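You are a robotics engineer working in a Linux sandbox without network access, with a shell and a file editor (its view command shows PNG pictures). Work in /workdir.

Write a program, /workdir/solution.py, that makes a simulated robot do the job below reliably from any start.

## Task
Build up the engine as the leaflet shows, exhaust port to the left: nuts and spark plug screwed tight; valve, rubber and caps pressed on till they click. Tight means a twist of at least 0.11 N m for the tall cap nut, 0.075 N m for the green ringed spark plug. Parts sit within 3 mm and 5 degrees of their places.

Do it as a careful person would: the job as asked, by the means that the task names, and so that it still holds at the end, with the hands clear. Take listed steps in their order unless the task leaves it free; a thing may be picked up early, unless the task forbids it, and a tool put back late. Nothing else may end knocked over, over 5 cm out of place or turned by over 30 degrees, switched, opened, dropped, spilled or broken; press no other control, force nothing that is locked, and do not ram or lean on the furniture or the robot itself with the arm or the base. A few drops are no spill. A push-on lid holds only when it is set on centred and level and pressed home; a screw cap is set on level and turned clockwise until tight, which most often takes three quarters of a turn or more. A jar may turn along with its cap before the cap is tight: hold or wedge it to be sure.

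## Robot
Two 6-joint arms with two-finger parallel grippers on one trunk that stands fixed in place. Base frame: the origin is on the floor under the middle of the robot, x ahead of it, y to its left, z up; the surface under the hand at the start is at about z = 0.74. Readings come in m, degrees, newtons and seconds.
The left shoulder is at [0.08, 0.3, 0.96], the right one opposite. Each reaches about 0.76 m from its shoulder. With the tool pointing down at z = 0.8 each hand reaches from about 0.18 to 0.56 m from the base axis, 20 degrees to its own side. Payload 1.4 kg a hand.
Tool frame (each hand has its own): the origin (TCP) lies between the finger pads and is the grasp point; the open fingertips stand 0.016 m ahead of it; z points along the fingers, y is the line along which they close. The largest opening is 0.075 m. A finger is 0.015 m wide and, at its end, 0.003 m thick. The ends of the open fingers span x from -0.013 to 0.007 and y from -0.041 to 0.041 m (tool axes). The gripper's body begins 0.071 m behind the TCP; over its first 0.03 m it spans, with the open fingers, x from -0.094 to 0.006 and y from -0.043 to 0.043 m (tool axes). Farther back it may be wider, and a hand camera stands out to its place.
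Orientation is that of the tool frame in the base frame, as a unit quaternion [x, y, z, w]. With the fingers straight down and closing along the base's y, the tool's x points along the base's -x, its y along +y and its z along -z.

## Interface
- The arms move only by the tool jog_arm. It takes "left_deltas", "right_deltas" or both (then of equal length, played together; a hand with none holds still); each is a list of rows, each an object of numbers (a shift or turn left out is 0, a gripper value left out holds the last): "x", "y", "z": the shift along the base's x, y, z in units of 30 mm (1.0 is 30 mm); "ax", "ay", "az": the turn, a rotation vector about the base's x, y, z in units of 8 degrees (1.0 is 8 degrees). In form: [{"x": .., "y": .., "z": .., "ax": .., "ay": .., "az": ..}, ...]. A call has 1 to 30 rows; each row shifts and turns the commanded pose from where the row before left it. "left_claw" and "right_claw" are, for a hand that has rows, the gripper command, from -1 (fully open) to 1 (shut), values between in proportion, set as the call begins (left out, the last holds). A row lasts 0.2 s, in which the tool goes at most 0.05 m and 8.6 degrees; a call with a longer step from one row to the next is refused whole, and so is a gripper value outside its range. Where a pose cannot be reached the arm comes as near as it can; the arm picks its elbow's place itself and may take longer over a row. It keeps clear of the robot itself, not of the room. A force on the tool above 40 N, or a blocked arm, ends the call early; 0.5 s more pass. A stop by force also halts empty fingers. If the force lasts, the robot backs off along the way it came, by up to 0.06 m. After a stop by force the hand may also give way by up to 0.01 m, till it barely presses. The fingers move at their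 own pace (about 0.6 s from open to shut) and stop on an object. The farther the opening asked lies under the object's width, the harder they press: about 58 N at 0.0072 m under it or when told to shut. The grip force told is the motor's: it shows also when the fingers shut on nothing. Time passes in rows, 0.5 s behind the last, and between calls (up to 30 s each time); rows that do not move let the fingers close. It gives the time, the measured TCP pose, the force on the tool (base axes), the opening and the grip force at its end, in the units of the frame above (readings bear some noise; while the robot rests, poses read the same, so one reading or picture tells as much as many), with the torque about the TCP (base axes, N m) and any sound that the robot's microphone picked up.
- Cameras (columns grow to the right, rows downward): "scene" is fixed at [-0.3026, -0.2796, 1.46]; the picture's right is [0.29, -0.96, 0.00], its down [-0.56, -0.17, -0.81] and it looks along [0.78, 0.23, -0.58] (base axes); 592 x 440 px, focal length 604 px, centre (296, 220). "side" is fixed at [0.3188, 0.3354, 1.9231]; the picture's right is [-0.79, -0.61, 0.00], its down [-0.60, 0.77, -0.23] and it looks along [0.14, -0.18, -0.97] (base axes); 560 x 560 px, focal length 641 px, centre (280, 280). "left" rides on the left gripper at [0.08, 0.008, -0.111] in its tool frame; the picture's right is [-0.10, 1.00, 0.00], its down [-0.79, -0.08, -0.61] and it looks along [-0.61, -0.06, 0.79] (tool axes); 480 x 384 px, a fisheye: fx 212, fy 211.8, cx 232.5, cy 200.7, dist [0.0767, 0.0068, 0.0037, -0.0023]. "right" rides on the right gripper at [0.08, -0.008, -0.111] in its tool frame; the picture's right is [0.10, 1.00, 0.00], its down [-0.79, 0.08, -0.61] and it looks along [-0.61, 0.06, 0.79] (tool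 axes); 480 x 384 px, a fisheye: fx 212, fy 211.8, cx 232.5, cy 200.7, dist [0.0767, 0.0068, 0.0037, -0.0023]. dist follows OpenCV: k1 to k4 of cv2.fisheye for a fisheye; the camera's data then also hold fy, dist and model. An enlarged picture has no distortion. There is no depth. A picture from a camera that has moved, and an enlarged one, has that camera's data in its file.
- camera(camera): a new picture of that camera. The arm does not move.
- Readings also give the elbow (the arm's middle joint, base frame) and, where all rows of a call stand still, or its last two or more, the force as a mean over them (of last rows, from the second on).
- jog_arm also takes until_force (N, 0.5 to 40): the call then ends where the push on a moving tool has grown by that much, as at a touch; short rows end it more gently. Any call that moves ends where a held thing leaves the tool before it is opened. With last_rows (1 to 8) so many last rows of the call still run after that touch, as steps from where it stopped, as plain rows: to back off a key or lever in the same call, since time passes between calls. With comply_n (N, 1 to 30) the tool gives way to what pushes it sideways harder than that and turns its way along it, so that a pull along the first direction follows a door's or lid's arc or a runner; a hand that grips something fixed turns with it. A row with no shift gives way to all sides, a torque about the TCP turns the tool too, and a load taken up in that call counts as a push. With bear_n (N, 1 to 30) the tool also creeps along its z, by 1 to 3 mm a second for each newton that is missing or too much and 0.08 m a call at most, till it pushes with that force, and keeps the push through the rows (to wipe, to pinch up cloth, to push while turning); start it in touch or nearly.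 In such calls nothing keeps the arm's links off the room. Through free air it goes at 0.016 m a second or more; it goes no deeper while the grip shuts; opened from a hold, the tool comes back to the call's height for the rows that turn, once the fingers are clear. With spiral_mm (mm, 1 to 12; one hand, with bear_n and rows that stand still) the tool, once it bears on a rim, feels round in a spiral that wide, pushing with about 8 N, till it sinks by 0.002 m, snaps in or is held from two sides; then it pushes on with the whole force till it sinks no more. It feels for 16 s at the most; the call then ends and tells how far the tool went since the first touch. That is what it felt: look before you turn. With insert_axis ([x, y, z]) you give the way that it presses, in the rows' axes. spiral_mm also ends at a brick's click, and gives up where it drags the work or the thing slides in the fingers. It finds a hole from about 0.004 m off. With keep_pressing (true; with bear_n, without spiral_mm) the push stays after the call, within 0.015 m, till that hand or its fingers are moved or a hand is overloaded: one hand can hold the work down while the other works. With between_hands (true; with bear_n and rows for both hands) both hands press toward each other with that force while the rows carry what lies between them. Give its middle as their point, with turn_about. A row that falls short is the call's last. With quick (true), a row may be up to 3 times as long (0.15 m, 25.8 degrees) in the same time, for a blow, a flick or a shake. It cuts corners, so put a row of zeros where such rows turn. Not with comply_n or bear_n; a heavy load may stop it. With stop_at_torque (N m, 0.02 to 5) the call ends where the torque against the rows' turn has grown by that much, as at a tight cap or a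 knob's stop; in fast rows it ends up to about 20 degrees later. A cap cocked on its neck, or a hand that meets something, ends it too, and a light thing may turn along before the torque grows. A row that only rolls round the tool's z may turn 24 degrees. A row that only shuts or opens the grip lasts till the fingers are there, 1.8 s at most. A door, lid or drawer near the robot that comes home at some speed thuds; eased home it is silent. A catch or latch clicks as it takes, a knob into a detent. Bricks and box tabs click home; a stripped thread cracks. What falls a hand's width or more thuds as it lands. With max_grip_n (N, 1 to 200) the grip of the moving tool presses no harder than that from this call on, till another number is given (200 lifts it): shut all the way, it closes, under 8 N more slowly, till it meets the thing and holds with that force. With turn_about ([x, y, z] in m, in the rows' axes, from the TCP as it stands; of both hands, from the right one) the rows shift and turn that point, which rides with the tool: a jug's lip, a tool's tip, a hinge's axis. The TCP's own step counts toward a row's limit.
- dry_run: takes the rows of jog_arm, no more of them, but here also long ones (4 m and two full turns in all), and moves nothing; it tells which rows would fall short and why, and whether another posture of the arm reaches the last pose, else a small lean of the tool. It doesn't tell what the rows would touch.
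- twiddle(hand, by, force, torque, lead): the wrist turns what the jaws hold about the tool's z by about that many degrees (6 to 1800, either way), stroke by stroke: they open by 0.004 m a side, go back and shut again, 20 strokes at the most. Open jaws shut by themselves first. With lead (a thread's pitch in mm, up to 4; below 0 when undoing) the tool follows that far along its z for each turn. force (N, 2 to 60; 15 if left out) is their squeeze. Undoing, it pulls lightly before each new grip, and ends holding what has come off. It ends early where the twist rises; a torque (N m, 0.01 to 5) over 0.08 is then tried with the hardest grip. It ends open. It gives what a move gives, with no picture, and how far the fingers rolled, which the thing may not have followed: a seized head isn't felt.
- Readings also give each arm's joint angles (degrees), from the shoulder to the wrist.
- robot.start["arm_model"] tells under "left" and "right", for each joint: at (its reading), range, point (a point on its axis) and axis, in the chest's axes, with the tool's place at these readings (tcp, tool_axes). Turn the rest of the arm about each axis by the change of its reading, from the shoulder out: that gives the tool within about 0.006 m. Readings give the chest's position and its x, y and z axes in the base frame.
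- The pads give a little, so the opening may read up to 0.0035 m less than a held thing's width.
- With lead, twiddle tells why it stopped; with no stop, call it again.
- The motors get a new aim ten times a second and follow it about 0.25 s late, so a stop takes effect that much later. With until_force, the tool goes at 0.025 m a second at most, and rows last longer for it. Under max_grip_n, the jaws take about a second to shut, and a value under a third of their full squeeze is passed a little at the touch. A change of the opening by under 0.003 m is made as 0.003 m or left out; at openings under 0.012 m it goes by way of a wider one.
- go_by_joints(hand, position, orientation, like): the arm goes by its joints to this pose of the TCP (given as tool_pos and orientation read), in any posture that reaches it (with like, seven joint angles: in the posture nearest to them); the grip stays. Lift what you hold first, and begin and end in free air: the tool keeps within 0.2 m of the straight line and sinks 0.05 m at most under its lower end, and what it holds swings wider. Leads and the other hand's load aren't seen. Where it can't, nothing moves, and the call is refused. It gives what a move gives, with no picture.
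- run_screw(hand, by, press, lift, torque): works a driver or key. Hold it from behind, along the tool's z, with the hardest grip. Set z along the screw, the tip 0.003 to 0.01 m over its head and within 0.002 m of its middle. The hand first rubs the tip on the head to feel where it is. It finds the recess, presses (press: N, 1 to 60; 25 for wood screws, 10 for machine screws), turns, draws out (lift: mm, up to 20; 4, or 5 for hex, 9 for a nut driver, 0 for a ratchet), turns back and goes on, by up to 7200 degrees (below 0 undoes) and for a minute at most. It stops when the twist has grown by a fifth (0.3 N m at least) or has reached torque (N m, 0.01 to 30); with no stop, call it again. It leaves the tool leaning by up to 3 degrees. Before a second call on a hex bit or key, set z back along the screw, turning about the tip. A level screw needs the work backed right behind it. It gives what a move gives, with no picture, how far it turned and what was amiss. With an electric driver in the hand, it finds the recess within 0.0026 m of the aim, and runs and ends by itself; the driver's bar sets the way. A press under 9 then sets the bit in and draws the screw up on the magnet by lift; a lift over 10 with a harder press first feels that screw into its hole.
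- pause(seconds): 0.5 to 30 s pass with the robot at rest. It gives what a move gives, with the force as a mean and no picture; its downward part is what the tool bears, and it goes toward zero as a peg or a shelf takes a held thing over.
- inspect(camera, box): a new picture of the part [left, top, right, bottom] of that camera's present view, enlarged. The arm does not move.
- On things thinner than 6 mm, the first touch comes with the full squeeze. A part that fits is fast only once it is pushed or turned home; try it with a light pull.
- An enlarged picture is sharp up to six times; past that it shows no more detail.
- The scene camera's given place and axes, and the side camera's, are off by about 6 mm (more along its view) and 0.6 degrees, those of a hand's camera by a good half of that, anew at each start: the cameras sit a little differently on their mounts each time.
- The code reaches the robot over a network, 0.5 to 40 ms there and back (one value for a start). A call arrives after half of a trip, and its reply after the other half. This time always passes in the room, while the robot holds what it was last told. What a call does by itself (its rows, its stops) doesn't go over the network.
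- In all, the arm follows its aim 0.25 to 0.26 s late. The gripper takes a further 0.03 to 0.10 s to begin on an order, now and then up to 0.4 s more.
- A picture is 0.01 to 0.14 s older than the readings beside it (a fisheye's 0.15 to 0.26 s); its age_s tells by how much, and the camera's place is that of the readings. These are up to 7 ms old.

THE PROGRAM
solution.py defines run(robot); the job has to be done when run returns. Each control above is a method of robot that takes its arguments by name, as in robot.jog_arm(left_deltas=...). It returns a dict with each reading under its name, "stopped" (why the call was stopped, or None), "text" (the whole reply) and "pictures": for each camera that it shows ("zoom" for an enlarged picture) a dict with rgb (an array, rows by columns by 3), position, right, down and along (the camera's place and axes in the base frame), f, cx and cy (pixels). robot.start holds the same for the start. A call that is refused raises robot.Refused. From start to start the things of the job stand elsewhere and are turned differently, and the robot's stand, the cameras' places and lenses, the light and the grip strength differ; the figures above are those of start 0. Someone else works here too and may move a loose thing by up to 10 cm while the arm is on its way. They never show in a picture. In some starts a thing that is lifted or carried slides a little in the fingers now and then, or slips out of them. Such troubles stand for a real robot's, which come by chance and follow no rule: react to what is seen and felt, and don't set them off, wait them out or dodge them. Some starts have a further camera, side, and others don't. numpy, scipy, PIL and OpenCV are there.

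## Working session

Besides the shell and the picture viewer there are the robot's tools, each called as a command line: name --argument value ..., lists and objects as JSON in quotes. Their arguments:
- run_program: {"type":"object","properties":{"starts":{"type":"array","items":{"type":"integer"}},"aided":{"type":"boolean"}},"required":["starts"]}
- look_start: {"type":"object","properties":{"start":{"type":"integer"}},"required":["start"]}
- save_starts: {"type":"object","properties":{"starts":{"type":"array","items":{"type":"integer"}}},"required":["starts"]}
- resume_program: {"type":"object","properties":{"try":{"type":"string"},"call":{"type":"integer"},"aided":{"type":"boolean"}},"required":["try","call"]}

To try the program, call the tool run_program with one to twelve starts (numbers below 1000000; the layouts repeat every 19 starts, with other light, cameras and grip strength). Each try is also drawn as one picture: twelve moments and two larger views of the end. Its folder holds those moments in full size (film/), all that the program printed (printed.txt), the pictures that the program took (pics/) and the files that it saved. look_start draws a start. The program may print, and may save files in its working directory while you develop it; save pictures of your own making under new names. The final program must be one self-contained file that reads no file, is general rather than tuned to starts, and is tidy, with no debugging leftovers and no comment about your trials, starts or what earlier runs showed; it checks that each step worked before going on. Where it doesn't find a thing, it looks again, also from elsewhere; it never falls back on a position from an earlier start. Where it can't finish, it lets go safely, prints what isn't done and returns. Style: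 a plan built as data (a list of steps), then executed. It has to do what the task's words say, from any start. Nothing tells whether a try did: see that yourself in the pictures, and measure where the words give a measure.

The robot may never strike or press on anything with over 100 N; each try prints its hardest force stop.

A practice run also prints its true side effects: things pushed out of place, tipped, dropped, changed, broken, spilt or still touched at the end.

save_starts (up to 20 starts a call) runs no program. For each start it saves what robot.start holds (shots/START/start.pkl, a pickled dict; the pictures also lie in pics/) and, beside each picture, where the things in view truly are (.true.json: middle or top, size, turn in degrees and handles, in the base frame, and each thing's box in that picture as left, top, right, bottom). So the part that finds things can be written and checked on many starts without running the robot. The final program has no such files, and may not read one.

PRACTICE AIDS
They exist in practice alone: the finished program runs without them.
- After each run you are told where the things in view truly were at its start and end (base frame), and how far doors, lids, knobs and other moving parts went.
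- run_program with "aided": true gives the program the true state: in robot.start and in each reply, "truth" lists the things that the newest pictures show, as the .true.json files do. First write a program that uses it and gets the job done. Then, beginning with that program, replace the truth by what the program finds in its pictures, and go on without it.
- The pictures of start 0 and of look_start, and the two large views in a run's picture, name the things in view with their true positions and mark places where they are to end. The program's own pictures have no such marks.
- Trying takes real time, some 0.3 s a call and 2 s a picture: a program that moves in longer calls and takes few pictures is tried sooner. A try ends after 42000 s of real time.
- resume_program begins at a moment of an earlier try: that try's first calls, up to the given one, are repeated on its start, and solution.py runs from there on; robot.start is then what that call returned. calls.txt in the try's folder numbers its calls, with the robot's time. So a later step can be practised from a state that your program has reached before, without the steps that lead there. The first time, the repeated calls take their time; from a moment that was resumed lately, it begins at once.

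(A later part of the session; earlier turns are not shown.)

View /tmp/a.png

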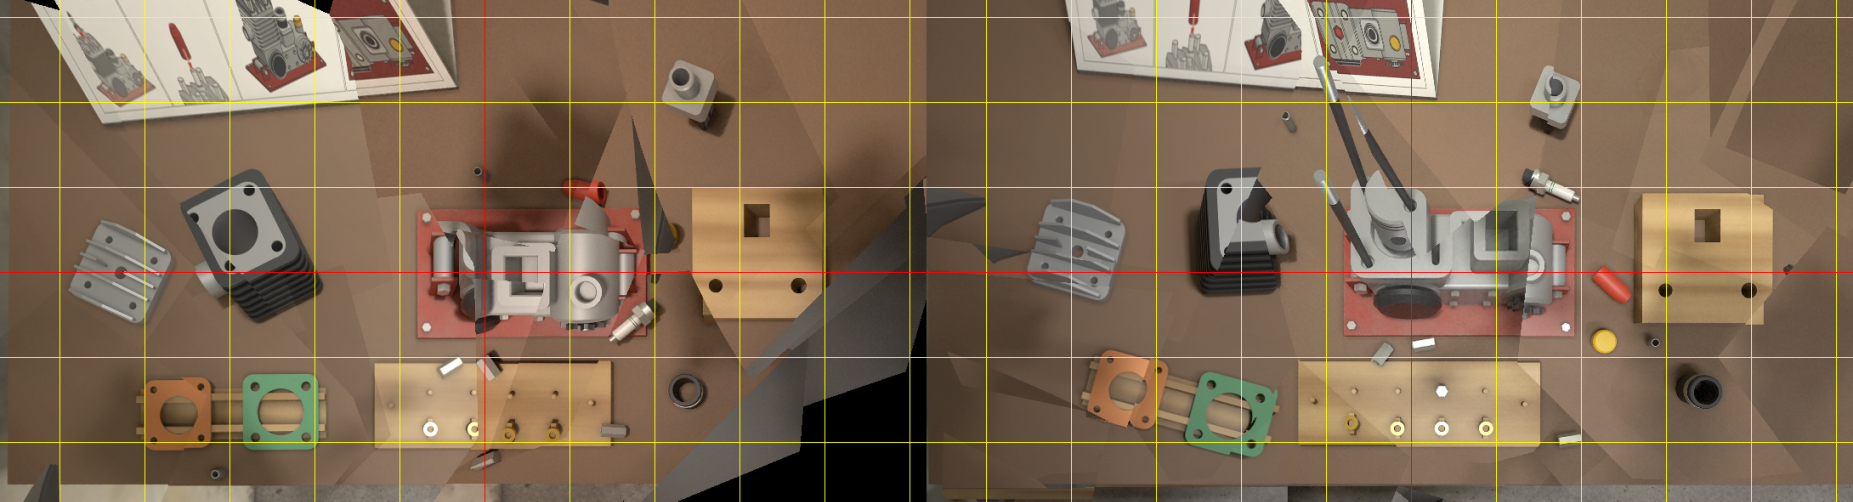

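```bash
cd /workdir; ls; wc -l src/*.py
```

```text
dev
pics
runs
shots
solution.py
src
start0
  270 src/a_geometry.py
   93 src/b_shapes.py
  236 src/c_vision.py
  143 src/d_linkage.py
  346 src/e_arm.py
  185 src/f_start.py
 1273 total
```

```bash
cd /workdir; cat src/a_geometry.py src/b_shapes.py
```

```text
import itertools
import math

import cv2
import numpy as np
from scipy.spatial import ConvexHull
from scipy.spatial.transform import Rotation

cv2.setNumThreads(1)

MM = 1e-3
DEG = math.pi / 180
TABLE = 0.74
X, Y, Z = np.eye(3)


class Trouble(Exception):
    """A step did not come out as it should."""


# ---------------------------------------------------------------- geometry

def unit(v):
    return v / np.maximum(np.linalg.norm(v, axis=-1, keepdims=True), 1e-12)


def norm(v):
    return float(np.linalg.norm(v))


def wrap(angle, period=2 * math.pi):
    return (angle + period / 2) % period - period / 2


def rot(vector):
    return cv2.Rodrigues(np.asarray(vector, float))[0]


def rotvec(matrix):
    return Rotation.from_matrix(matrix).as_rotvec()


def pose(position=(0, 0, 0), matrix=None):
    T = np.eye(4)
    T[:3, 3] = position
    if matrix is not None:
        T[:3, :3] = matrix
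    return T


def turn(axis, angle):
    return pose(matrix=rot(np.asarray(axis, float) * angle))


def inv(T):
    return pose(-T[:3, :3].T @ T[:3, 3], T[:3, :3].T)


def apply(T, points):
    return np.asarray(points, float) @ T[:3, :3].T + T[:3, 3]


def shifted(T, by):
    return pose(T[:3, 3] + by, T[:3, :3])


def about(point, matrix):
    """The motion that turns everything round a point."""
    return pose(point - matrix @ point, matrix)


def nudge(T, step):
    """T moved by a shift and a turn given in its own axes."""
    return T @ pose(step[:3], rot(step[3:]))


def between(A, B):
    """The step, in A's axes, that nudges A to B."""
    D = inv(A) @ B
    return np.r_[D[:3, 3], rotvec(D[:3, :3])]


def gap(A, B):
    """The shift and the turn from A to B, in base axes."""
    return np.r_[B[:3, 3] - A[:3, 3], rotvec(B[:3, :3] @ A[:3, :3].T)]


def blend(A, B, share):
    step = gap(A, B) * share
    return pose(A[:3, 3] + step[:3], rot(step[3:]) @ A[:3, :3])


def swing(a, b):
    """The least turn that takes direction a to direction b."""
    axis = np.cross(a, b)
    return rot(unit(axis) * math.atan2(norm(axis), float(np.dot(a, b))))


def angle(a, b):
    return math.atan2(norm(np.cross(a, b)), float(np.dot(a, b)))


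def heading(v):
    return math.atan2(v[1], v[0])


def compass(yaw):
    return np.array([math.cos(yaw), math.sin(yaw), 0.0])


def polygon(radius, corners, phase=0.0):
    a = phase + np.arange(corners) * 2 * math.pi / corners
    return radius * np.c_[np.cos(a), np.sin(a)]


def rounded(width, depth, radius, steps=4):
    """The outline of a rectangle with round corners."""
    points = []
    for k, (sx, sy) in enumerate([(1, 1), (-1, 1), (-1, -1), (1, -1)]):
        a = (k + np.linspace(0, 1, steps + 1 if radius else 1)) * math.pi / 2
        points.append(np.c_[sx * (width / 2 - radius) + radius * np.cos(a),
                            sy * (depth / 2 - radius) + radius * np.sin(a)])
    return np.vstack(points)


def level(outline, z):
    return np.c_[outline, np.full(len(outline), float(z))]


def at(x=0.0, y=0.0, z=0.0, axis=Z):
    """A place in a shape (mm), with its z along the given axis."""
    return pose((x, y, z), swing(Z, np.asarray(axis, float)))


HERE = at()


class Shape:
    """A rigid thing, drawn in mm: its sharp edges, its round flanks and convex solids with colours."""

    def __init__(self, spacing):
        self.spacing = spacing
        self.edge_list, self.flank_list, self.hulls, self.colours = [], [], [], []

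    def count(self, length, least=1):
        return max(least, round(length / self.spacing))

    def line(self, a, b, place=HERE):
        a, b = apply(place, [a, b])
        n = self.count(norm(b - a))
        share = (np.arange(n)[:, None] + 0.5) / n
        self.edge_list.append(np.c_[(a + share * (b - a)) * MM, np.tile(unit(b - a), (n, 1))])

    def loop(self, outline, z, place=HERE):
        points = level(outline, z)
        for a, b in zip(points, np.roll(points, -1, 0)):
            self.line(a, b, place)

    def ring(self, radius, z, place=HERE):
        circle = polygon(1.0, self.count(2 * math.pi * radius, 12), 0.1)
        along = level(circle @ [[0, 1], [-1, 0]], 0) @ place[:3, :3].T
        self.edge_list.append(np.c_[apply(place, level(circle * radius, z)) * MM, along])

    def flank(self, low, high, place=HERE):
        """The outline of a cone between two (radius, z) pairs; it depends on the viewpoint."""
        n = self.count(abs(high[1] - low[1]))
        share = (np.arange(n) + 0.5) / n
        radius, z = (low[k] + share * (high[k] - low[k]) for k in (0, 1))
        slope = (high[0] - low[0]) / (high[1] - low[1])
        self.flank_list.append(np.c_[apply(place, np.outer(z, Z)) * MM, np.tile(place[:3, 2], (n, 1)),
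                                     radius * MM, np.full(n, slope)])

    def solid(self, points, colour, place=HERE):
        self.hulls.append(apply(place, points) * MM)
        self.colours.append(colour)

    def box(self, low, high, colour, place=HERE):
        self.solid(list(itertools.product(*zip(low, high))), colour, place)

    def lathe(self, profile, colour, place=HERE, rings=None):
        """A convex turned piece through (radius, z) pairs."""
        for k, (radius, z) in enumerate(profile):
            if rings is None or k in rings:
                self.ring(radius, z, place)
        for low, high in zip(profile, profile[1:]):
            if abs(high[1] - low[1]) > 1.5:
                self.flank(low, high, place)
        self.solid(np.vstack([level(polygon(r, 16), z) for r, z in profile]), colour, place)

    def prism(self, outline, low, high, colour, place=HERE, loops=(0, 1), uprights=True):
        for k in loops:
            self.loop(outline, (low, high)[k], place)
        if uprights:
            for x, y in outline:
                self.line((x, y, low), (x, y, high), place)
        self.solid(np.vstack([level(outline, low), level(outline, high)]), colour, place)

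    def slab(self, width, depth, radius, low, high, colour, place=HERE, loops=(0, 1)):
        """A block with round upright corners."""
        self.prism(rounded(width, depth, radius), low, high, colour, place, loops, uprights=False)
        if high - low > 4:
            for x, y in rounded(width - 2 * radius, depth - 2 * radius, 0):
                self.flank((radius, low), (radius, high), place @ at(x, y))

    def finish(self):
        self.edges = np.vstack(self.edge_list + [np.zeros((0, 6))])
        self.flanks = np.vstack(self.flank_list + [np.zeros((0, 8))])
        faces = []
        for points in self.hulls:
            planes = ConvexHull(points).equations
            faces.append(planes[np.unique(planes.round(4) + 0.0, axis=0, return_index=True)[1]])
        self.planes = np.vstack(faces).astype(np.float32)
        self.first = np.cumsum([0] + [len(f) for f in faces[:-1]])
        self.corners = np.vstack(self.hulls)
        self.low, self.high = self.corners.min(0), self.corners.max(0)
        self.middle = (self.low + self.high) / 2
        skin = np.vstack([self.corners, self.edges[:, :3]])
        skin = skin[np.unique(np.round(skin / self.spacing / (3 * MM)), axis=0, return_index=True)[1]]
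        self.skin = np.c_[skin, np.zeros(len(skin))]
        self.radius = float(np.linalg.norm(self.corners - self.middle, axis=1).max())
        return self

    def outline(self, eye):
        """Points and directions of all edges that may show from the eye, and which of them exist."""
        centre, axis = self.flanks[:, :3], self.flanks[:, 3:6]
        radius, slope = self.flanks[:, 6:7], self.flanks[:, 7:8]
        up = np.sum((eye - centre) * axis, 1, keepdims=True)
        out = eye - centre - up * axis
        far = np.linalg.norm(out, axis=1, keepdims=True) + 1e-9
        cosine = (radius + slope * up) / far
        exists = np.abs(cosine[:, 0]) < 0.97
        sine = np.sqrt(1 - np.minimum(cosine ** 2, 1))
        radial = [cosine * out / far + sign * sine * np.cross(axis, out / far) for sign in (1, -1)]
        points = np.vstack([self.edges[:, :3]] + [centre + radius * r for r in radial])
        along = np.vstack([self.edges[:, 3:]] + [unit(axis + slope * r) for r in radial])
        return points, along, np.r_[np.ones(len(self.edges), bool), exists, exists]

    def entry(self, eye, points, grow):
        """For each ray from the eye to a point and each solid: the share of the way at which it enters."""
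        start = self.planes[:, :3] @ eye.astype(np.float32) + self.planes[:, 3] - np.float32(grow)
        rate = self.planes[:, :3] @ (points - eye).T.astype(np.float32)
        rate[np.abs(rate) < 1e-9] = 1e-9
        share = -start[:, None] / rate
        enter = np.maximum.reduceat(np.where(rate < 0, share, np.float32(0)), self.first)
        leave = np.minimum.reduceat(np.where(rate > 0, share, np.float32(1e9)), self.first)
        return np.where(enter < leave, enter, np.inf)

    def hides(self, eye, points, grow):
        way = points - eye
        share = np.clip(way @ (self.middle - eye) / np.sum(way * way, 1), 0, 1)
        near = np.linalg.norm(eye + share[:, None] * way - self.middle, axis=1) < self.radius + 2 * max(grow, 0)
        hidden = np.zeros(len(points), bool)
        if near.any():
            hidden[near] = self.entry(eye, points[near], grow).min(0) < 1
        return hidden

    def distance(self, points):
        """About how far each point is outside the shape; below zero inside it."""
        heights = self.planes[:, :3] @ points.T.astype(np.float32) + self.planes[:, 3:]
        return np.maximum.reduceat(heights, self.first).min(0)

    def gap(self, points, radii):
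        """The least gap to a set of balls; gaps over 4 cm are only rough."""
        far = np.linalg.norm(points - np.clip(points, self.low, self.high), axis=1) - radii
        near = far < 0.04
        if near.any():
            far[near] = np.maximum(self.distance(points[near]) - radii[near], np.where(far[near] > 0, far[near], -1))
        return float(far.min())


# ---------------------------------------------------------------- the things (mm)

STUDS = [(29, 29), (-29, -29), (29, -29), (-29, 29)]
DECK, STUD_TOP = 92.0, 184.2


def engine_shape():
    s = Shape(2.5)
    s.prism(rounded(269.5, 149.3, 0), 0, 5.6, "red", at(55.1))
    for x, y in itertools.product((-69, 179.2), (-64, 64)):
        s.prism(polygon(5.5, 6), 5.6, 10.1, "grey", at(x, y), loops=(1,), uprights=False)
    s.slab(86.2, 86.2, 12, 84, DECK, "grey", loops=(1,))
    s.box((-39, -39, 10), (39, 39, 84), "grey")
    s.ring(26.6, DECK)
    for x, y in STUDS:
        s.lathe([(3.2, DECK), (3.2, 167.7)], "black", at(x, y), rings=(1,))
        s.lathe([(3.35, 167.7), (3.35, STUD_TOP)], "grey", at(x, y), rings=(1,))
    for x, y in STUDS[:2]:
        s.ring(5.65, DECK, at(x, y))
    s.lathe([(21.1, 96), (21.1, 130.5), (19.6, 132.2)], "grey", rings=(1, 2))
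    for z in (128, 126.4, 124.4, 122.7):
        s.ring(21.1, z)
    s.slab(48, 52.1, 6, 72, 86.2, "grey", at(86), loops=())
    s.loop(rounded(48, 52.1, 6), 88, at(86))
    s.loop(rounded(28.4, 36.5, 0), 88, at(86))
    s.loop(rounded(26.8, 34.8, 0), 87, at(86))
    s.lathe([(13.45, 78), (13.45, 86.2)], "grey", at(140, -12), rings=())
    s.ring(13.45, 88, at(140, -12))
    s.ring(8.15, 87.7, at(140, -12))
    s.lathe([(34.3, -32.3), (34.3, 32.3)], "grey", at(124.1, 0, 45.7, Y))
    s.lathe([(34.9, 43.4), (34.9, 51.9), (29, 58)], "black", at(0, 0, 42.9, -Y))
    s.solid(np.vstack([level(polygon(22, 12), z) for z in (32, 50)]), "black", at(124.1, 0, 45.7, -Y))
    s.box((0, -31, 10), (130, 31, 72), "grey")
    s.box((-40, -39, 10), (100, -31, 62), "grey")
    for x in (-57.8, 173.9):
        s.lathe([(10.4, -19), (10.4, 19)], "grey", at(x, 0, 22.1, Y), rings=())
        for side in (-1, 1):
            s.box((x - 12, side * 20, 6), (x + 12, side * 30, 34), "red")
    return s.finish()


# Along a finger: z, the x of its sloping edge, and the y of its inner and outer faces.
FINGER = np.array([(16, -5.5, -0.1, 2.8), (-10.8, -29.7, 0.7, 7.5), (-28, -45.5, 1.8, 14.7), (-40, -62, 2.6, 19.7),
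                   (-46, -77, 3.0, 22.2), (-50, -96, 3.0, 24), (-59, -96, 3.0, 25)])
FINGER_EDGE = 5.5


def finger_shape(side):
    s = Shape(2.0)
    cuts = np.array([[(FINGER_EDGE, side * outer, z), (FINGER_EDGE, side * inner, z), (x, side * inner, z),
                      (x, side * min(outer, 15), z)] for z, x, inner, outer in FINGER])
    for k in range(len(cuts) - 1):
        s.solid(np.vstack(cuts[k:k + 2]), "black")
        for a, b in zip(cuts[k, :3], cuts[k + 1, :3]):
            if k < 3:
                s.line(a, b)
    s.line(cuts[0, 0], cuts[0, 1])
    s.line(cuts[0, 1], cuts[0, 2])
    s.box((-96, -side * 30, -68), (6, side * 25, -59), "black")
    return s.finish()


def palm_shape():
    s = Shape(3.0)
    s.box((-95, -44, -86), (6, 44, -66), "black")
    s.solid(np.vstack([level(polygon(32, 12), z) for z in (-86, -200)]), "black", at(-43.5))
    return s.finish()


def camera_shape():
    s = Shape(3.0)
    s.box((-20, -12, -132), (100, 12, -112), "black")
    return s.finish()


def finger_balls():
    """Balls (x, y, z, radius) that cover the finger on the +y side; they are finest at the tip."""
    balls = []
    for z in (16, 13, 10, 6, 2, -3, -9, -16, -24, -33, -42, -50, -60):
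        far, inner, outer = (np.interp(-z, -FINGER[:, 0], FINGER[:, k]) for k in (1, 2, 3))
        radius = min((outer - inner) / 2, (16 - z) / 8)
        for x in np.linspace(FINGER_EDGE - radius, far + radius, 2 + round((FINGER_EDGE - far) / (4 + 2 * radius))):
            balls += [(x, y, z, radius) for y in {round(inner + radius, 1), round(outer - radius, 1)}]
    return np.array(balls) * MM


FINGER_BALLS = finger_balls()
PALM_BALLS = np.array([(x, y, -74, 14) for x in (-84, -64, -44, -24, -4) for y in (-32, -11, 11, 32)]
                      + [(-43.5, 0, z, 32) for z in (-100, -125, -150, -175)] + [(-80, 0, -95, 18)]
                      + [(x, 0, -124, 10) for x in (0, 18, 36, 54, 70)] + [(88, 0, -121, 21)]) * MM
FINGERS, PALM, CAMERA = {side: finger_shape(side) for side in (1, -1)}, palm_shape(), camera_shape()
```

```bash
cd /workdir; cat src/c_vision.py src/d_linkage.py
```

```text
# ---------------------------------------------------------------- fitting shapes to pictures

class Frame:
    """A pose within a parent frame, with what is known of it before a fit."""

    def __init__(self, T, parent=None, shape=None):
        self.T, self.parent, self.shape = T.copy(), parent, shape
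        self.prior, self.info, self.spread = self.T, np.zeros((6, 6)), np.zeros((6, 6))

    def world(self):
        return self.T if self.parent is None else self.parent.world() @ self.T

    def chain(self):
        return [self] + ([] if self.parent is None else self.parent.chain())

    def doubt(self, shift, turn_by, axes=None):
        """Take the pose as known to these standard deviations, along its own axes or the given ones."""
        sigma = np.r_[np.broadcast_to(shift, 3), np.broadcast_to(turn_by, 3)]
        R = np.eye(3) if axes is None else axes.T @ self.world()[:3, :3]
        both = np.kron(np.eye(2), R)
        self.prior, self.info = self.T.copy(), both.T @ np.diag(sigma ** -2.0) @ both
        return self


class View:
    """A pinhole picture, taken from a frame whose axes are right, down and along."""

    def __init__(self, picture, frame):
        self.rgb, self.frame = picture["rgb"], frame
        self.f, self.centre = float(picture["f"]), np.array([picture["cx"], picture["cy"]]) - 0.5
        self.size = np.array(self.rgb.shape[1::-1])
        self.soft = cv2.GaussianBlur(self.rgb.astype(np.float32), (0, 0), 0.7)
        self.maps, self.covers = {}, []

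    def eye(self):
        return self.frame.world()[:3, 3]

    def project(self, points):
        p = apply(inv(self.frame.world()), points)
        return p[..., :2] / np.maximum(p[..., 2:], 1e-3) * self.f + self.centre

    def inside(self, pixels, border=3):
        return np.all((pixels >= border) & (pixels < self.size - 1 - border), axis=-1)

    def ray(self, pixels):
        flat = (np.asarray(pixels, float) - self.centre) / self.f
        return unit(np.concatenate([flat, np.ones_like(flat[..., :1])], -1)) @ self.frame.world()[:3, :3].T

    def on_level(self, pixels, z):
        ray = self.ray(pixels)
        return self.eye() + ray * (z - self.eye()[2]) / np.minimum(ray[..., 2:], -1e-3)

    def pixel_size(self, point):
        return float(apply(inv(self.frame.world()), point)[2]) / self.f

    def normals(self, points, along):
        """Pixels of edge points, the normals there, and how squarely each edge is seen."""
        pixels = self.project(points)
        step = self.project(points + along * 1e-4) - pixels
        square = np.linalg.norm(np.cross(unit(points - self.eye()), along), axis=1)
        return pixels, unit(step) @ np.array([[0.0, 1], [-1, 0]]), square

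    def steps(self, pixels, normals, reach):
        """The offsets and strengths of colour steps along each normal."""
        offsets = np.arange(-reach - 2, reach + 3, dtype=np.float32)
        profile = 0
        for side in (-1.2, 0, 1.2):
            centre = pixels + side * normals[:, ::-1] * [1, -1]
            grid = (centre[:, None] + offsets[None, :, None] * normals[:, None]).astype(np.float32)
            profile = profile + cv2.remap(self.soft, grid, None, cv2.INTER_LINEAR,
                                          borderMode=cv2.BORDER_REPLICATE) / 3
        change = np.linalg.norm(profile[:, 2:] - profile[:, :-2], axis=2)
        before, peak, after = change[:, :-2], change[:, 1:-1], change[:, 2:]
        is_peak = (peak > before) & (peak >= after)
        exact = offsets[2:-2] + 0.5 * (after - before) / np.maximum(2 * peak - before - after, 1e-3) * is_peak
        contrast = np.maximum(peak - 2.5, 0) / (profile[:, 2:-2].mean(2) + 40)
        strength = is_peak * contrast / (contrast + 0.06)
        best = np.argsort(-strength, axis=1)[:, :6]
        return np.take_along_axis(exact, best, 1), np.take_along_axis(strength, best, 1)

    def edge_maps(self, shrink):
        """How strongly an edge of each of eight directions lies at or next to each pixel."""
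        if shrink not in self.maps:
            small = cv2.resize(self.soft, None, fx=1 / shrink, fy=1 / shrink, interpolation=cv2.INTER_AREA)
            gx, gy = (cv2.Sobel(small, cv2.CV_32F, k, 1 - k) / 4 for k in (1, 0))
            xx, xy, yy = (np.einsum("ijk,ijk->ij", a, b) for a, b in ((gx, gx), (gx, gy), (gy, gy)))
            contrast = np.maximum(np.sqrt(xx + yy) - 3, 0) / (small.mean(2) + 40)
            strength = contrast / (contrast + 0.1) / (xx + yy + 1e-3) ** 3
            maps = []
            for c, s in polygon(1.0, 16)[:8].astype(np.float32):
                response = strength * (c * c * xx + 2 * c * s * xy + s * s * yy) ** 3
                maps.append(cv2.GaussianBlur(response, (0, 0), 0.7))
            self.maps[shrink] = maps
        return self.maps[shrink]


def unhidden(view, points, covers, owner=None):
    """Which of the points the covering bodies leave in sight."""
    seen = np.ones(len(points), bool)
    for body in covers:
        if not seen.any():
            break
        back = inv(body.world())
        grow = -0.25 * MM if body is owner else getattr(body, "halo", -0.25 * MM)
        seen[seen] = ~body.shape.hides(apply(back, view.eye()), apply(back, points[seen]), grow)
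    return seen


def visible(view, body, covers, most, border=4):
    """The edge points of a body that a view shows: their numbers, points and directions in its frame."""
    T = body.world()
    points, along, exists = body.shape.outline(apply(inv(T), view.eye()))
    pixels, _, square = view.normals(apply(T, points), along @ T[:3, :3].T)
    keep = np.flatnonzero(exists & view.inside(pixels, border) & (square > 0.3))
    keep = keep[thinned(len(keep), 3 * most)]
    keep = keep[unhidden(view, apply(T, points[keep]), [body] + [c for c in view.covers + list(covers) if c is not body], body)]
    keep = keep[thinned(len(keep), most)]
    return keep, points[keep], along[keep]


def thinned(count, most):
    return np.sort(np.argsort(np.arange(count) * 0.618034 % 1)[:most])


class Trace:
    """The edges of one body in one view, with the colour steps found near them."""

    def __init__(self, view, body, covers, reach, most):
        self.view, self.body = view, body
        self.numbers, self.points, along = visible(view, body, covers, most)
        T = body.world()
        self.pixels, self.normals, _ = view.normals(apply(T, self.points), along @ T[:3, :3].T)
        self.offsets = self.strengths = np.zeros((0, 1))
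        if len(self.points):
            self.offsets, self.strengths = view.steps(self.pixels, self.normals, reach)

    def match(self, sigma):
        """The distance from each edge point to its likeliest step, and the belief in that step."""
        moved = np.sum((self.view.project(apply(self.body.world(), self.points)) - self.pixels) * self.normals, 1)
        errors = self.offsets - moved[:, None]
        belief = self.strengths * np.exp(-0.5 * (errors / sigma) ** 2)
        best = belief.argmax(1)[:, None]
        return np.take_along_axis(errors, best, 1)[:, 0], np.take_along_axis(belief, best, 1)[:, 0]

    def pull(self):
        """The world points, and how a shift of each moves its pixel along the normal."""
        world = apply(self.body.world(), self.points)
        camera = self.view.frame.world()
        p = apply(inv(camera), world)
        slope = np.c_[self.normals, -np.sum(self.normals * p[:, :2], 1) / p[:, 2]] * self.view.f / p[:, 2:]
        return world, slope @ camera[:3, :3].T

    def jacobian(self, free):
        world, slope = self.pull()
        J = np.zeros((len(world), 6 * len(free)))
        for k, frame in enumerate(free):
            sign = (frame in self.body.chain()) - (frame in self.view.frame.chain())
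            if sign:
                T = frame.world()
                J[:, 6 * k:6 * k + 6] = sign * np.c_[slope @ T[:3, :3], np.cross(world - T[:3, 3], slope) @ T[:3, :3]]
        return J


def fit(pairs, free, covers=(), reach=8, most=350):
    """Move the free frames till each (view, body) pair's edges lie on colour steps.

    Gives for each pair the share of its edge points that found a step, and how many there were."""
    evidence = np.zeros((6 * len(free),) * 2)
    for span, sigmas in ((reach, np.geomspace(max(reach * 0.6, 1.6), 1.6, 6)), (4, (1.5, 1.2, 1.0, 0.8, 0.8))):
        traces = [Trace(view, body, covers, span, most) for view, body in pairs]
        for sigma in sigmas:
            evidence, push = np.zeros_like(evidence), np.zeros(len(evidence))
            for trace in traces:
                if len(trace.points):
                    errors, belief = trace.match(sigma)
                    weight = belief / (belief + 0.25) / max(sigma, 1.0) ** 2 / (1 + len(errors) / 150)
                    J = trace.jacobian(free)
                    evidence += J.T @ (J * weight[:, None])
                    push += J.T @ (weight * errors)
            total = evidence.copy()
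            for k, frame in enumerate(free):
                own = slice(6 * k, 6 * k + 6)
                total[own, own] += frame.info
                push[own] -= frame.info @ between(frame.prior, frame.T)
            step = np.linalg.solve(total, push)
            for k, frame in enumerate(free):
                frame.T = nudge(frame.T, step[6 * k:6 * k + 6])
    spread = np.linalg.inv(total)
    for k, frame in enumerate(free):
        frame.spread = spread[6 * k:6 * k + 6, 6 * k:6 * k + 6]
    return [(float(np.mean(np.minimum(t.match(1.2)[1] / 0.5, 1))) if len(t.points) else 0.0, len(t.points))
            for t in traces]


def gather(layers, pixels, reach):
    """The mean of each pixel's layer round that pixel, for every shift up to reach."""
    total = np.zeros((2 * reach + 1,) * 2, np.float32)
    for layer, (u, v) in zip(layers, np.round(pixels).astype(int).tolist()):
        top, left = max(v - reach, 0), max(u - reach, 0)
        patch = layer[top:max(v + reach + 1, 0), left:max(u + reach + 1, 0)]
        top, left = top - v + reach, left - u + reach
        total[top:top + patch.shape[0], left:left + patch.shape[1]] += patch
    return total / max(len(pixels), 1)


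def edge_scores(view, pixels, normals, shrink, reach):
    maps = view.edge_maps(shrink)
    direction = np.round(np.arctan2(normals[:, 1], normals[:, 0]) * 8 / math.pi).astype(int) % 8
    return gather([maps[d] for d in direction], (pixels + 0.5) / shrink - 0.5, reach)


def best_shift(scores, shrink):
    v, u = np.unravel_index(scores.argmax(), scores.shape)
    return float(scores[v, u]), (np.array([u, v]) - len(scores) // 2) * float(shrink)


def guesses(view, body, covers, motions, reach, shrink, keep=1, most=160):
    """Try world motions of a body, each with every small shift in the picture; the best, with their scores."""
    found, T = [], body.world()
    _, points, along = visible(view, body, covers, most, border=-reach * shrink // 2)
    if len(points) < 8:
        return [(0.0, np.eye(4))]
    for motion in motions:
        world = apply(motion @ T, points)
        pixels, normals, _ = view.normals(world, along @ (motion @ T)[:3, :3].T)
        score, shift = best_shift(edge_scores(view, pixels, normals, shrink, reach), shrink)
        middle = pixels.mean(0)
        found.append((score, about(view.eye(), swing(view.ray(middle), view.ray(middle + shift))) @ motion))
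    return sorted(found, key=lambda item: -item[0])[:keep]


def move_frame(frame, motion):
    """Move a frame by a motion given in base axes."""
    frame.T = frame.T @ inv(frame.world()) @ motion @ frame.world()


# ---------------------------------------------------------------- an arm's joints

JOINTS = [0, 1, 3, 4, 5, 6]
DOWN = np.diag([-1.0, 1.0, -1.0])
MASSES = np.array([0, 1.47, 0.98, 0.47, 0.4, 0.9])
OFFSET, SAG, PLAY, BASE, MOUNT = (slice(k, k + 6) for k in range(0, 30, 6))
USUAL_ERRORS = np.r_[np.zeros(6), np.array([0, 0.04, 0.1, 0.25, 0.4, 0]) * DEG,
                     np.array([-0.2, -0.06, -0.05, -0.1, -0.17, -0.1]) * DEG, np.zeros(12)]
ERROR_SPREAD = np.r_[np.full(6, 2.5 * DEG), np.array([0.01, 0.05, 0.1, 0.25, 0.3, 0.1]) * DEG,
                     np.full(6, 0.1 * DEG), np.full(3, 2 * MM), 0.7 * DEG, 1.2 * DEG, 0.01 * DEG,
                     np.full(3, 0.4 * MM), np.full(3, 0.15 * DEG)]


def turns(axis, angles):
    """The matrices that turn about one of the three axes."""
    R = np.zeros(np.shape(angles) + (3, 3))
    i, j = (axis + 1) % 3, (axis + 2) % 3
    R[..., axis, axis] = 1
    R[..., i, i] = R[..., j, j] = np.cos(angles)
    R[..., j, i] = np.sin(angles)
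    R[..., i, j] = -R[..., j, i]
    return R


class Linkage:
    """The geometry of one arm, and the errors of its joint readings as learnt from pictures."""

    def __init__(self, start, side):
        model = start["arm_model"][side]
        rest = np.radians(model["at"])[JOINTS]
        points, axes = np.array(model["point"])[JOINTS], unit(np.array(model["axis"])[JOINTS])
        wrist = points[4] + axes[4] * np.dot(points[5] - points[4], axes[4])
        steps = np.diff(np.vstack([points[:4], wrist]), axis=0)
        self.bars = (steps[:, 2] + 1j * (steps @ np.cross(axes[1], Z))) * np.exp(-1j * np.r_[0, np.cumsum(rest[1:4])])
        self.foot = points[0] + start["chest position"]
        self.tip = np.array(model["tool_axes"]) @ (model["tcp"] - wrist)
        self.limits = np.radians(model["range"])[JOINTS]
        self.limits[0] = -100 * DEG, 100 * DEG
        self.errors, self.spread = USUAL_ERRORS.copy(), np.diag(ERROR_SPREAD ** 2)

    def links(self, angles):
        """For joint angles (one set or many): a point on each axis, the axes, and the tool's pose."""
        pitch = np.cumsum(angles[..., 1:4], -1)
        flat = self.bars[0] + np.cumsum(self.bars[1:] * np.exp(1j * pitch), -1)
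        flat = np.concatenate([0 * flat[..., :1], 0 * flat[..., :1] + self.bars[0], flat, flat[..., -1:]], -1)
        plane = turns(2, angles[..., 0])
        points = self.foot + flat.imag[..., None] * plane[..., None, :, 0] + flat.real[..., None] * Z
        fork = plane @ turns(1, pitch[..., 2] - math.pi)
        T = np.zeros(angles.shape[:-1] + (4, 4))
        T[..., :3, :3] = fork @ turns(0, math.pi / 2 - angles[..., 4]) @ DOWN @ turns(2, angles[..., 5])
        T[..., :3, 3], T[..., 3, 3] = points[..., 5, :] + T[..., :3, :3] @ self.tip, 1
        across = plane[..., 1]
        return points, np.stack([plane[..., 2], across, across, across, -fork[..., 0], T[..., :3, 2]], -2), T

    def solve(self, T):
        """The joint angles for tool poses, and by what angle they keep clear of their limits."""
        wrist = T[..., :3, 3] - T[..., :3, :3] @ self.tip - self.foot
        swivel = np.arctan2(wrist[..., 1], wrist[..., 0])
        R = turns(2, -swivel) @ T[..., :3, :3]
        pitch = np.arctan2(-R[..., 0, 2], -R[..., 2, 2]) + math.pi
        rest = wrist[..., 2] + 1j * np.hypot(wrist[..., 0], wrist[..., 1]) - self.bars[0]
        rest = rest - self.bars[3] * np.exp(1j * pitch)
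        upper, fore = np.abs(self.bars[1:3])
        cosine = (np.abs(rest) ** 2 - upper ** 2 - fore ** 2) / (2 * upper * fore)
        bend = np.arccos(np.clip(cosine, -1, 1))
        elbow = bend - np.angle(self.bars[2] / self.bars[1])
        shoulder = np.angle(rest / (self.bars[1] + self.bars[2] * np.exp(1j * elbow)))
        angles = np.stack([swivel, shoulder, elbow, wrap(pitch - shoulder - elbow),
                           np.arccos(np.clip(R[..., 1, 2], -1, 1)), np.arctan2(R[..., 1, 0], R[..., 1, 1])], -1)
        room = np.minimum(angles - self.limits[:, 0], self.limits[:, 1] - angles).min(-1)
        return angles, np.minimum(room, bend - 12 * DEG - np.maximum(np.abs(cosine) - 1, 0))

    def weight(self, angles):
        """The torque of the arm's weight about each joint."""
        points, axes, T = self.links(angles)
        ends = np.concatenate([points[..., 1:, :], (T @ [-0.04, 0, -0.04, 1])[..., None, :3]], -2)
        outer = np.cumsum(MASSES[::-1])[::-1, None]
        moments = np.cumsum((MASSES[:, None] * (points + ends) / 2)[..., ::-1, :], -2)[..., ::-1, :] - outer * points
        return 9.8 * (axes[..., 1] * moments[..., 0] - axes[..., 0] * moments[..., 1])

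    def base(self):
        return shifted(about(self.foot, rot(self.errors[BASE][3:])), self.errors[BASE][:3])

    def slip(self, q, lead=0.0):
        """True joint angles less their readings; lead is how far the command is ahead of the readings."""
        return self.errors[OFFSET] + self.errors[SAG] * self.weight(q) + self.errors[PLAY] * np.tanh(lead / 0.005)

    def true(self, q, lead=0.0):
        """The links where they truly are at the given readings."""
        points, axes, T = self.links(q + self.slip(q, lead))
        base = self.base()
        return apply(base, points), axes @ base[:3, :3].T, base @ T

    def readings(self, T):
        """The readings at which the tool truly has these poses, and the room left to the limits."""
        angles, room = self.solve(inv(self.base()) @ T)
        q = angles - self.slip(angles - self.errors[OFFSET])
        return q, np.minimum(room, np.minimum(q - self.limits[:, 0], self.limits[:, 1] - q).min(-1))

    def jacobian(self, q, point=None):
        points, axes, T = self.true(q)
        return np.c_[np.cross(axes, (T[:3, 3] if point is None else point) - points), axes].T

    def influence(self, q, lead):
        """The tool's true pose, and how each error nudges it."""
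        T = self.true(q, lead)[2]
        back = np.kron(np.eye(2), T[:3, :3].T)
        J = back @ self.jacobian(q)
        base = np.eye(6)
        base[:3, 3:] = np.cross(np.eye(3), T[:3, 3] - self.foot).T
        return T, np.hstack([J, J * self.weight(q), J * np.tanh(lead / 0.005), back @ base, np.eye(6)])


def calibrate(sightings, engine, engine_free):
    """Fit the arms' errors, and the engine's place, to hand poses that were seen relative to the engine."""
    linkages = list(dict.fromkeys(s[0] for s in sightings))
    size = len(ERROR_SPREAD)
    sigma = np.r_[np.array([0.05, 0.05, 0.2]) * (1 if engine_free else 1e-7), np.tile(ERROR_SPREAD, len(linkages))]
    roughness = np.diag(np.r_[np.full(3, 0.5 * MM), np.full(3, 0.1 * DEG)] ** 2)
    for round_number in range(4):
        total = np.diag(sigma ** -2.0)
        push = total @ np.concatenate([np.zeros(3)] + [USUAL_ERRORS - k.errors for k in linkages])
        for linkage, q, lead, seen, spread in sightings:
            T, influence = linkage.influence(q, lead)
            J = np.zeros((6, len(sigma)))
            first = 3 + size * linkages.index(linkage)
            J[:, first:first + size] = influence
            J[:3, :3] = -T[:3, :3].T @ np.c_[X, Y, np.cross(Z, T[:3, 3] - engine.T[:3, 3])]
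            J[3:, 2] = -T[2, :3]
            error = between(nudge(T, linkage.errors[MOUNT]), engine.T @ seen)
            weight = np.linalg.inv(spread + roughness)
            if round_number:
                weight /= 1 + error @ weight @ error / 30
            total += J.T @ weight @ J
            push += J.T @ weight @ error
        spread = np.linalg.inv(total * np.outer(sigma, sigma)) * np.outer(sigma, sigma)
        step = spread @ push
        engine.T = pose(engine.T[:3, 3] + [step[0], step[1], 0], rot(Z * step[2]) @ engine.T[:3, :3])
        for k, linkage in enumerate(linkages):
            own = slice(3 + size * k, 3 + size * (k + 1))
            linkage.errors, linkage.spread = linkage.errors + step[own], spread[own, own]
```

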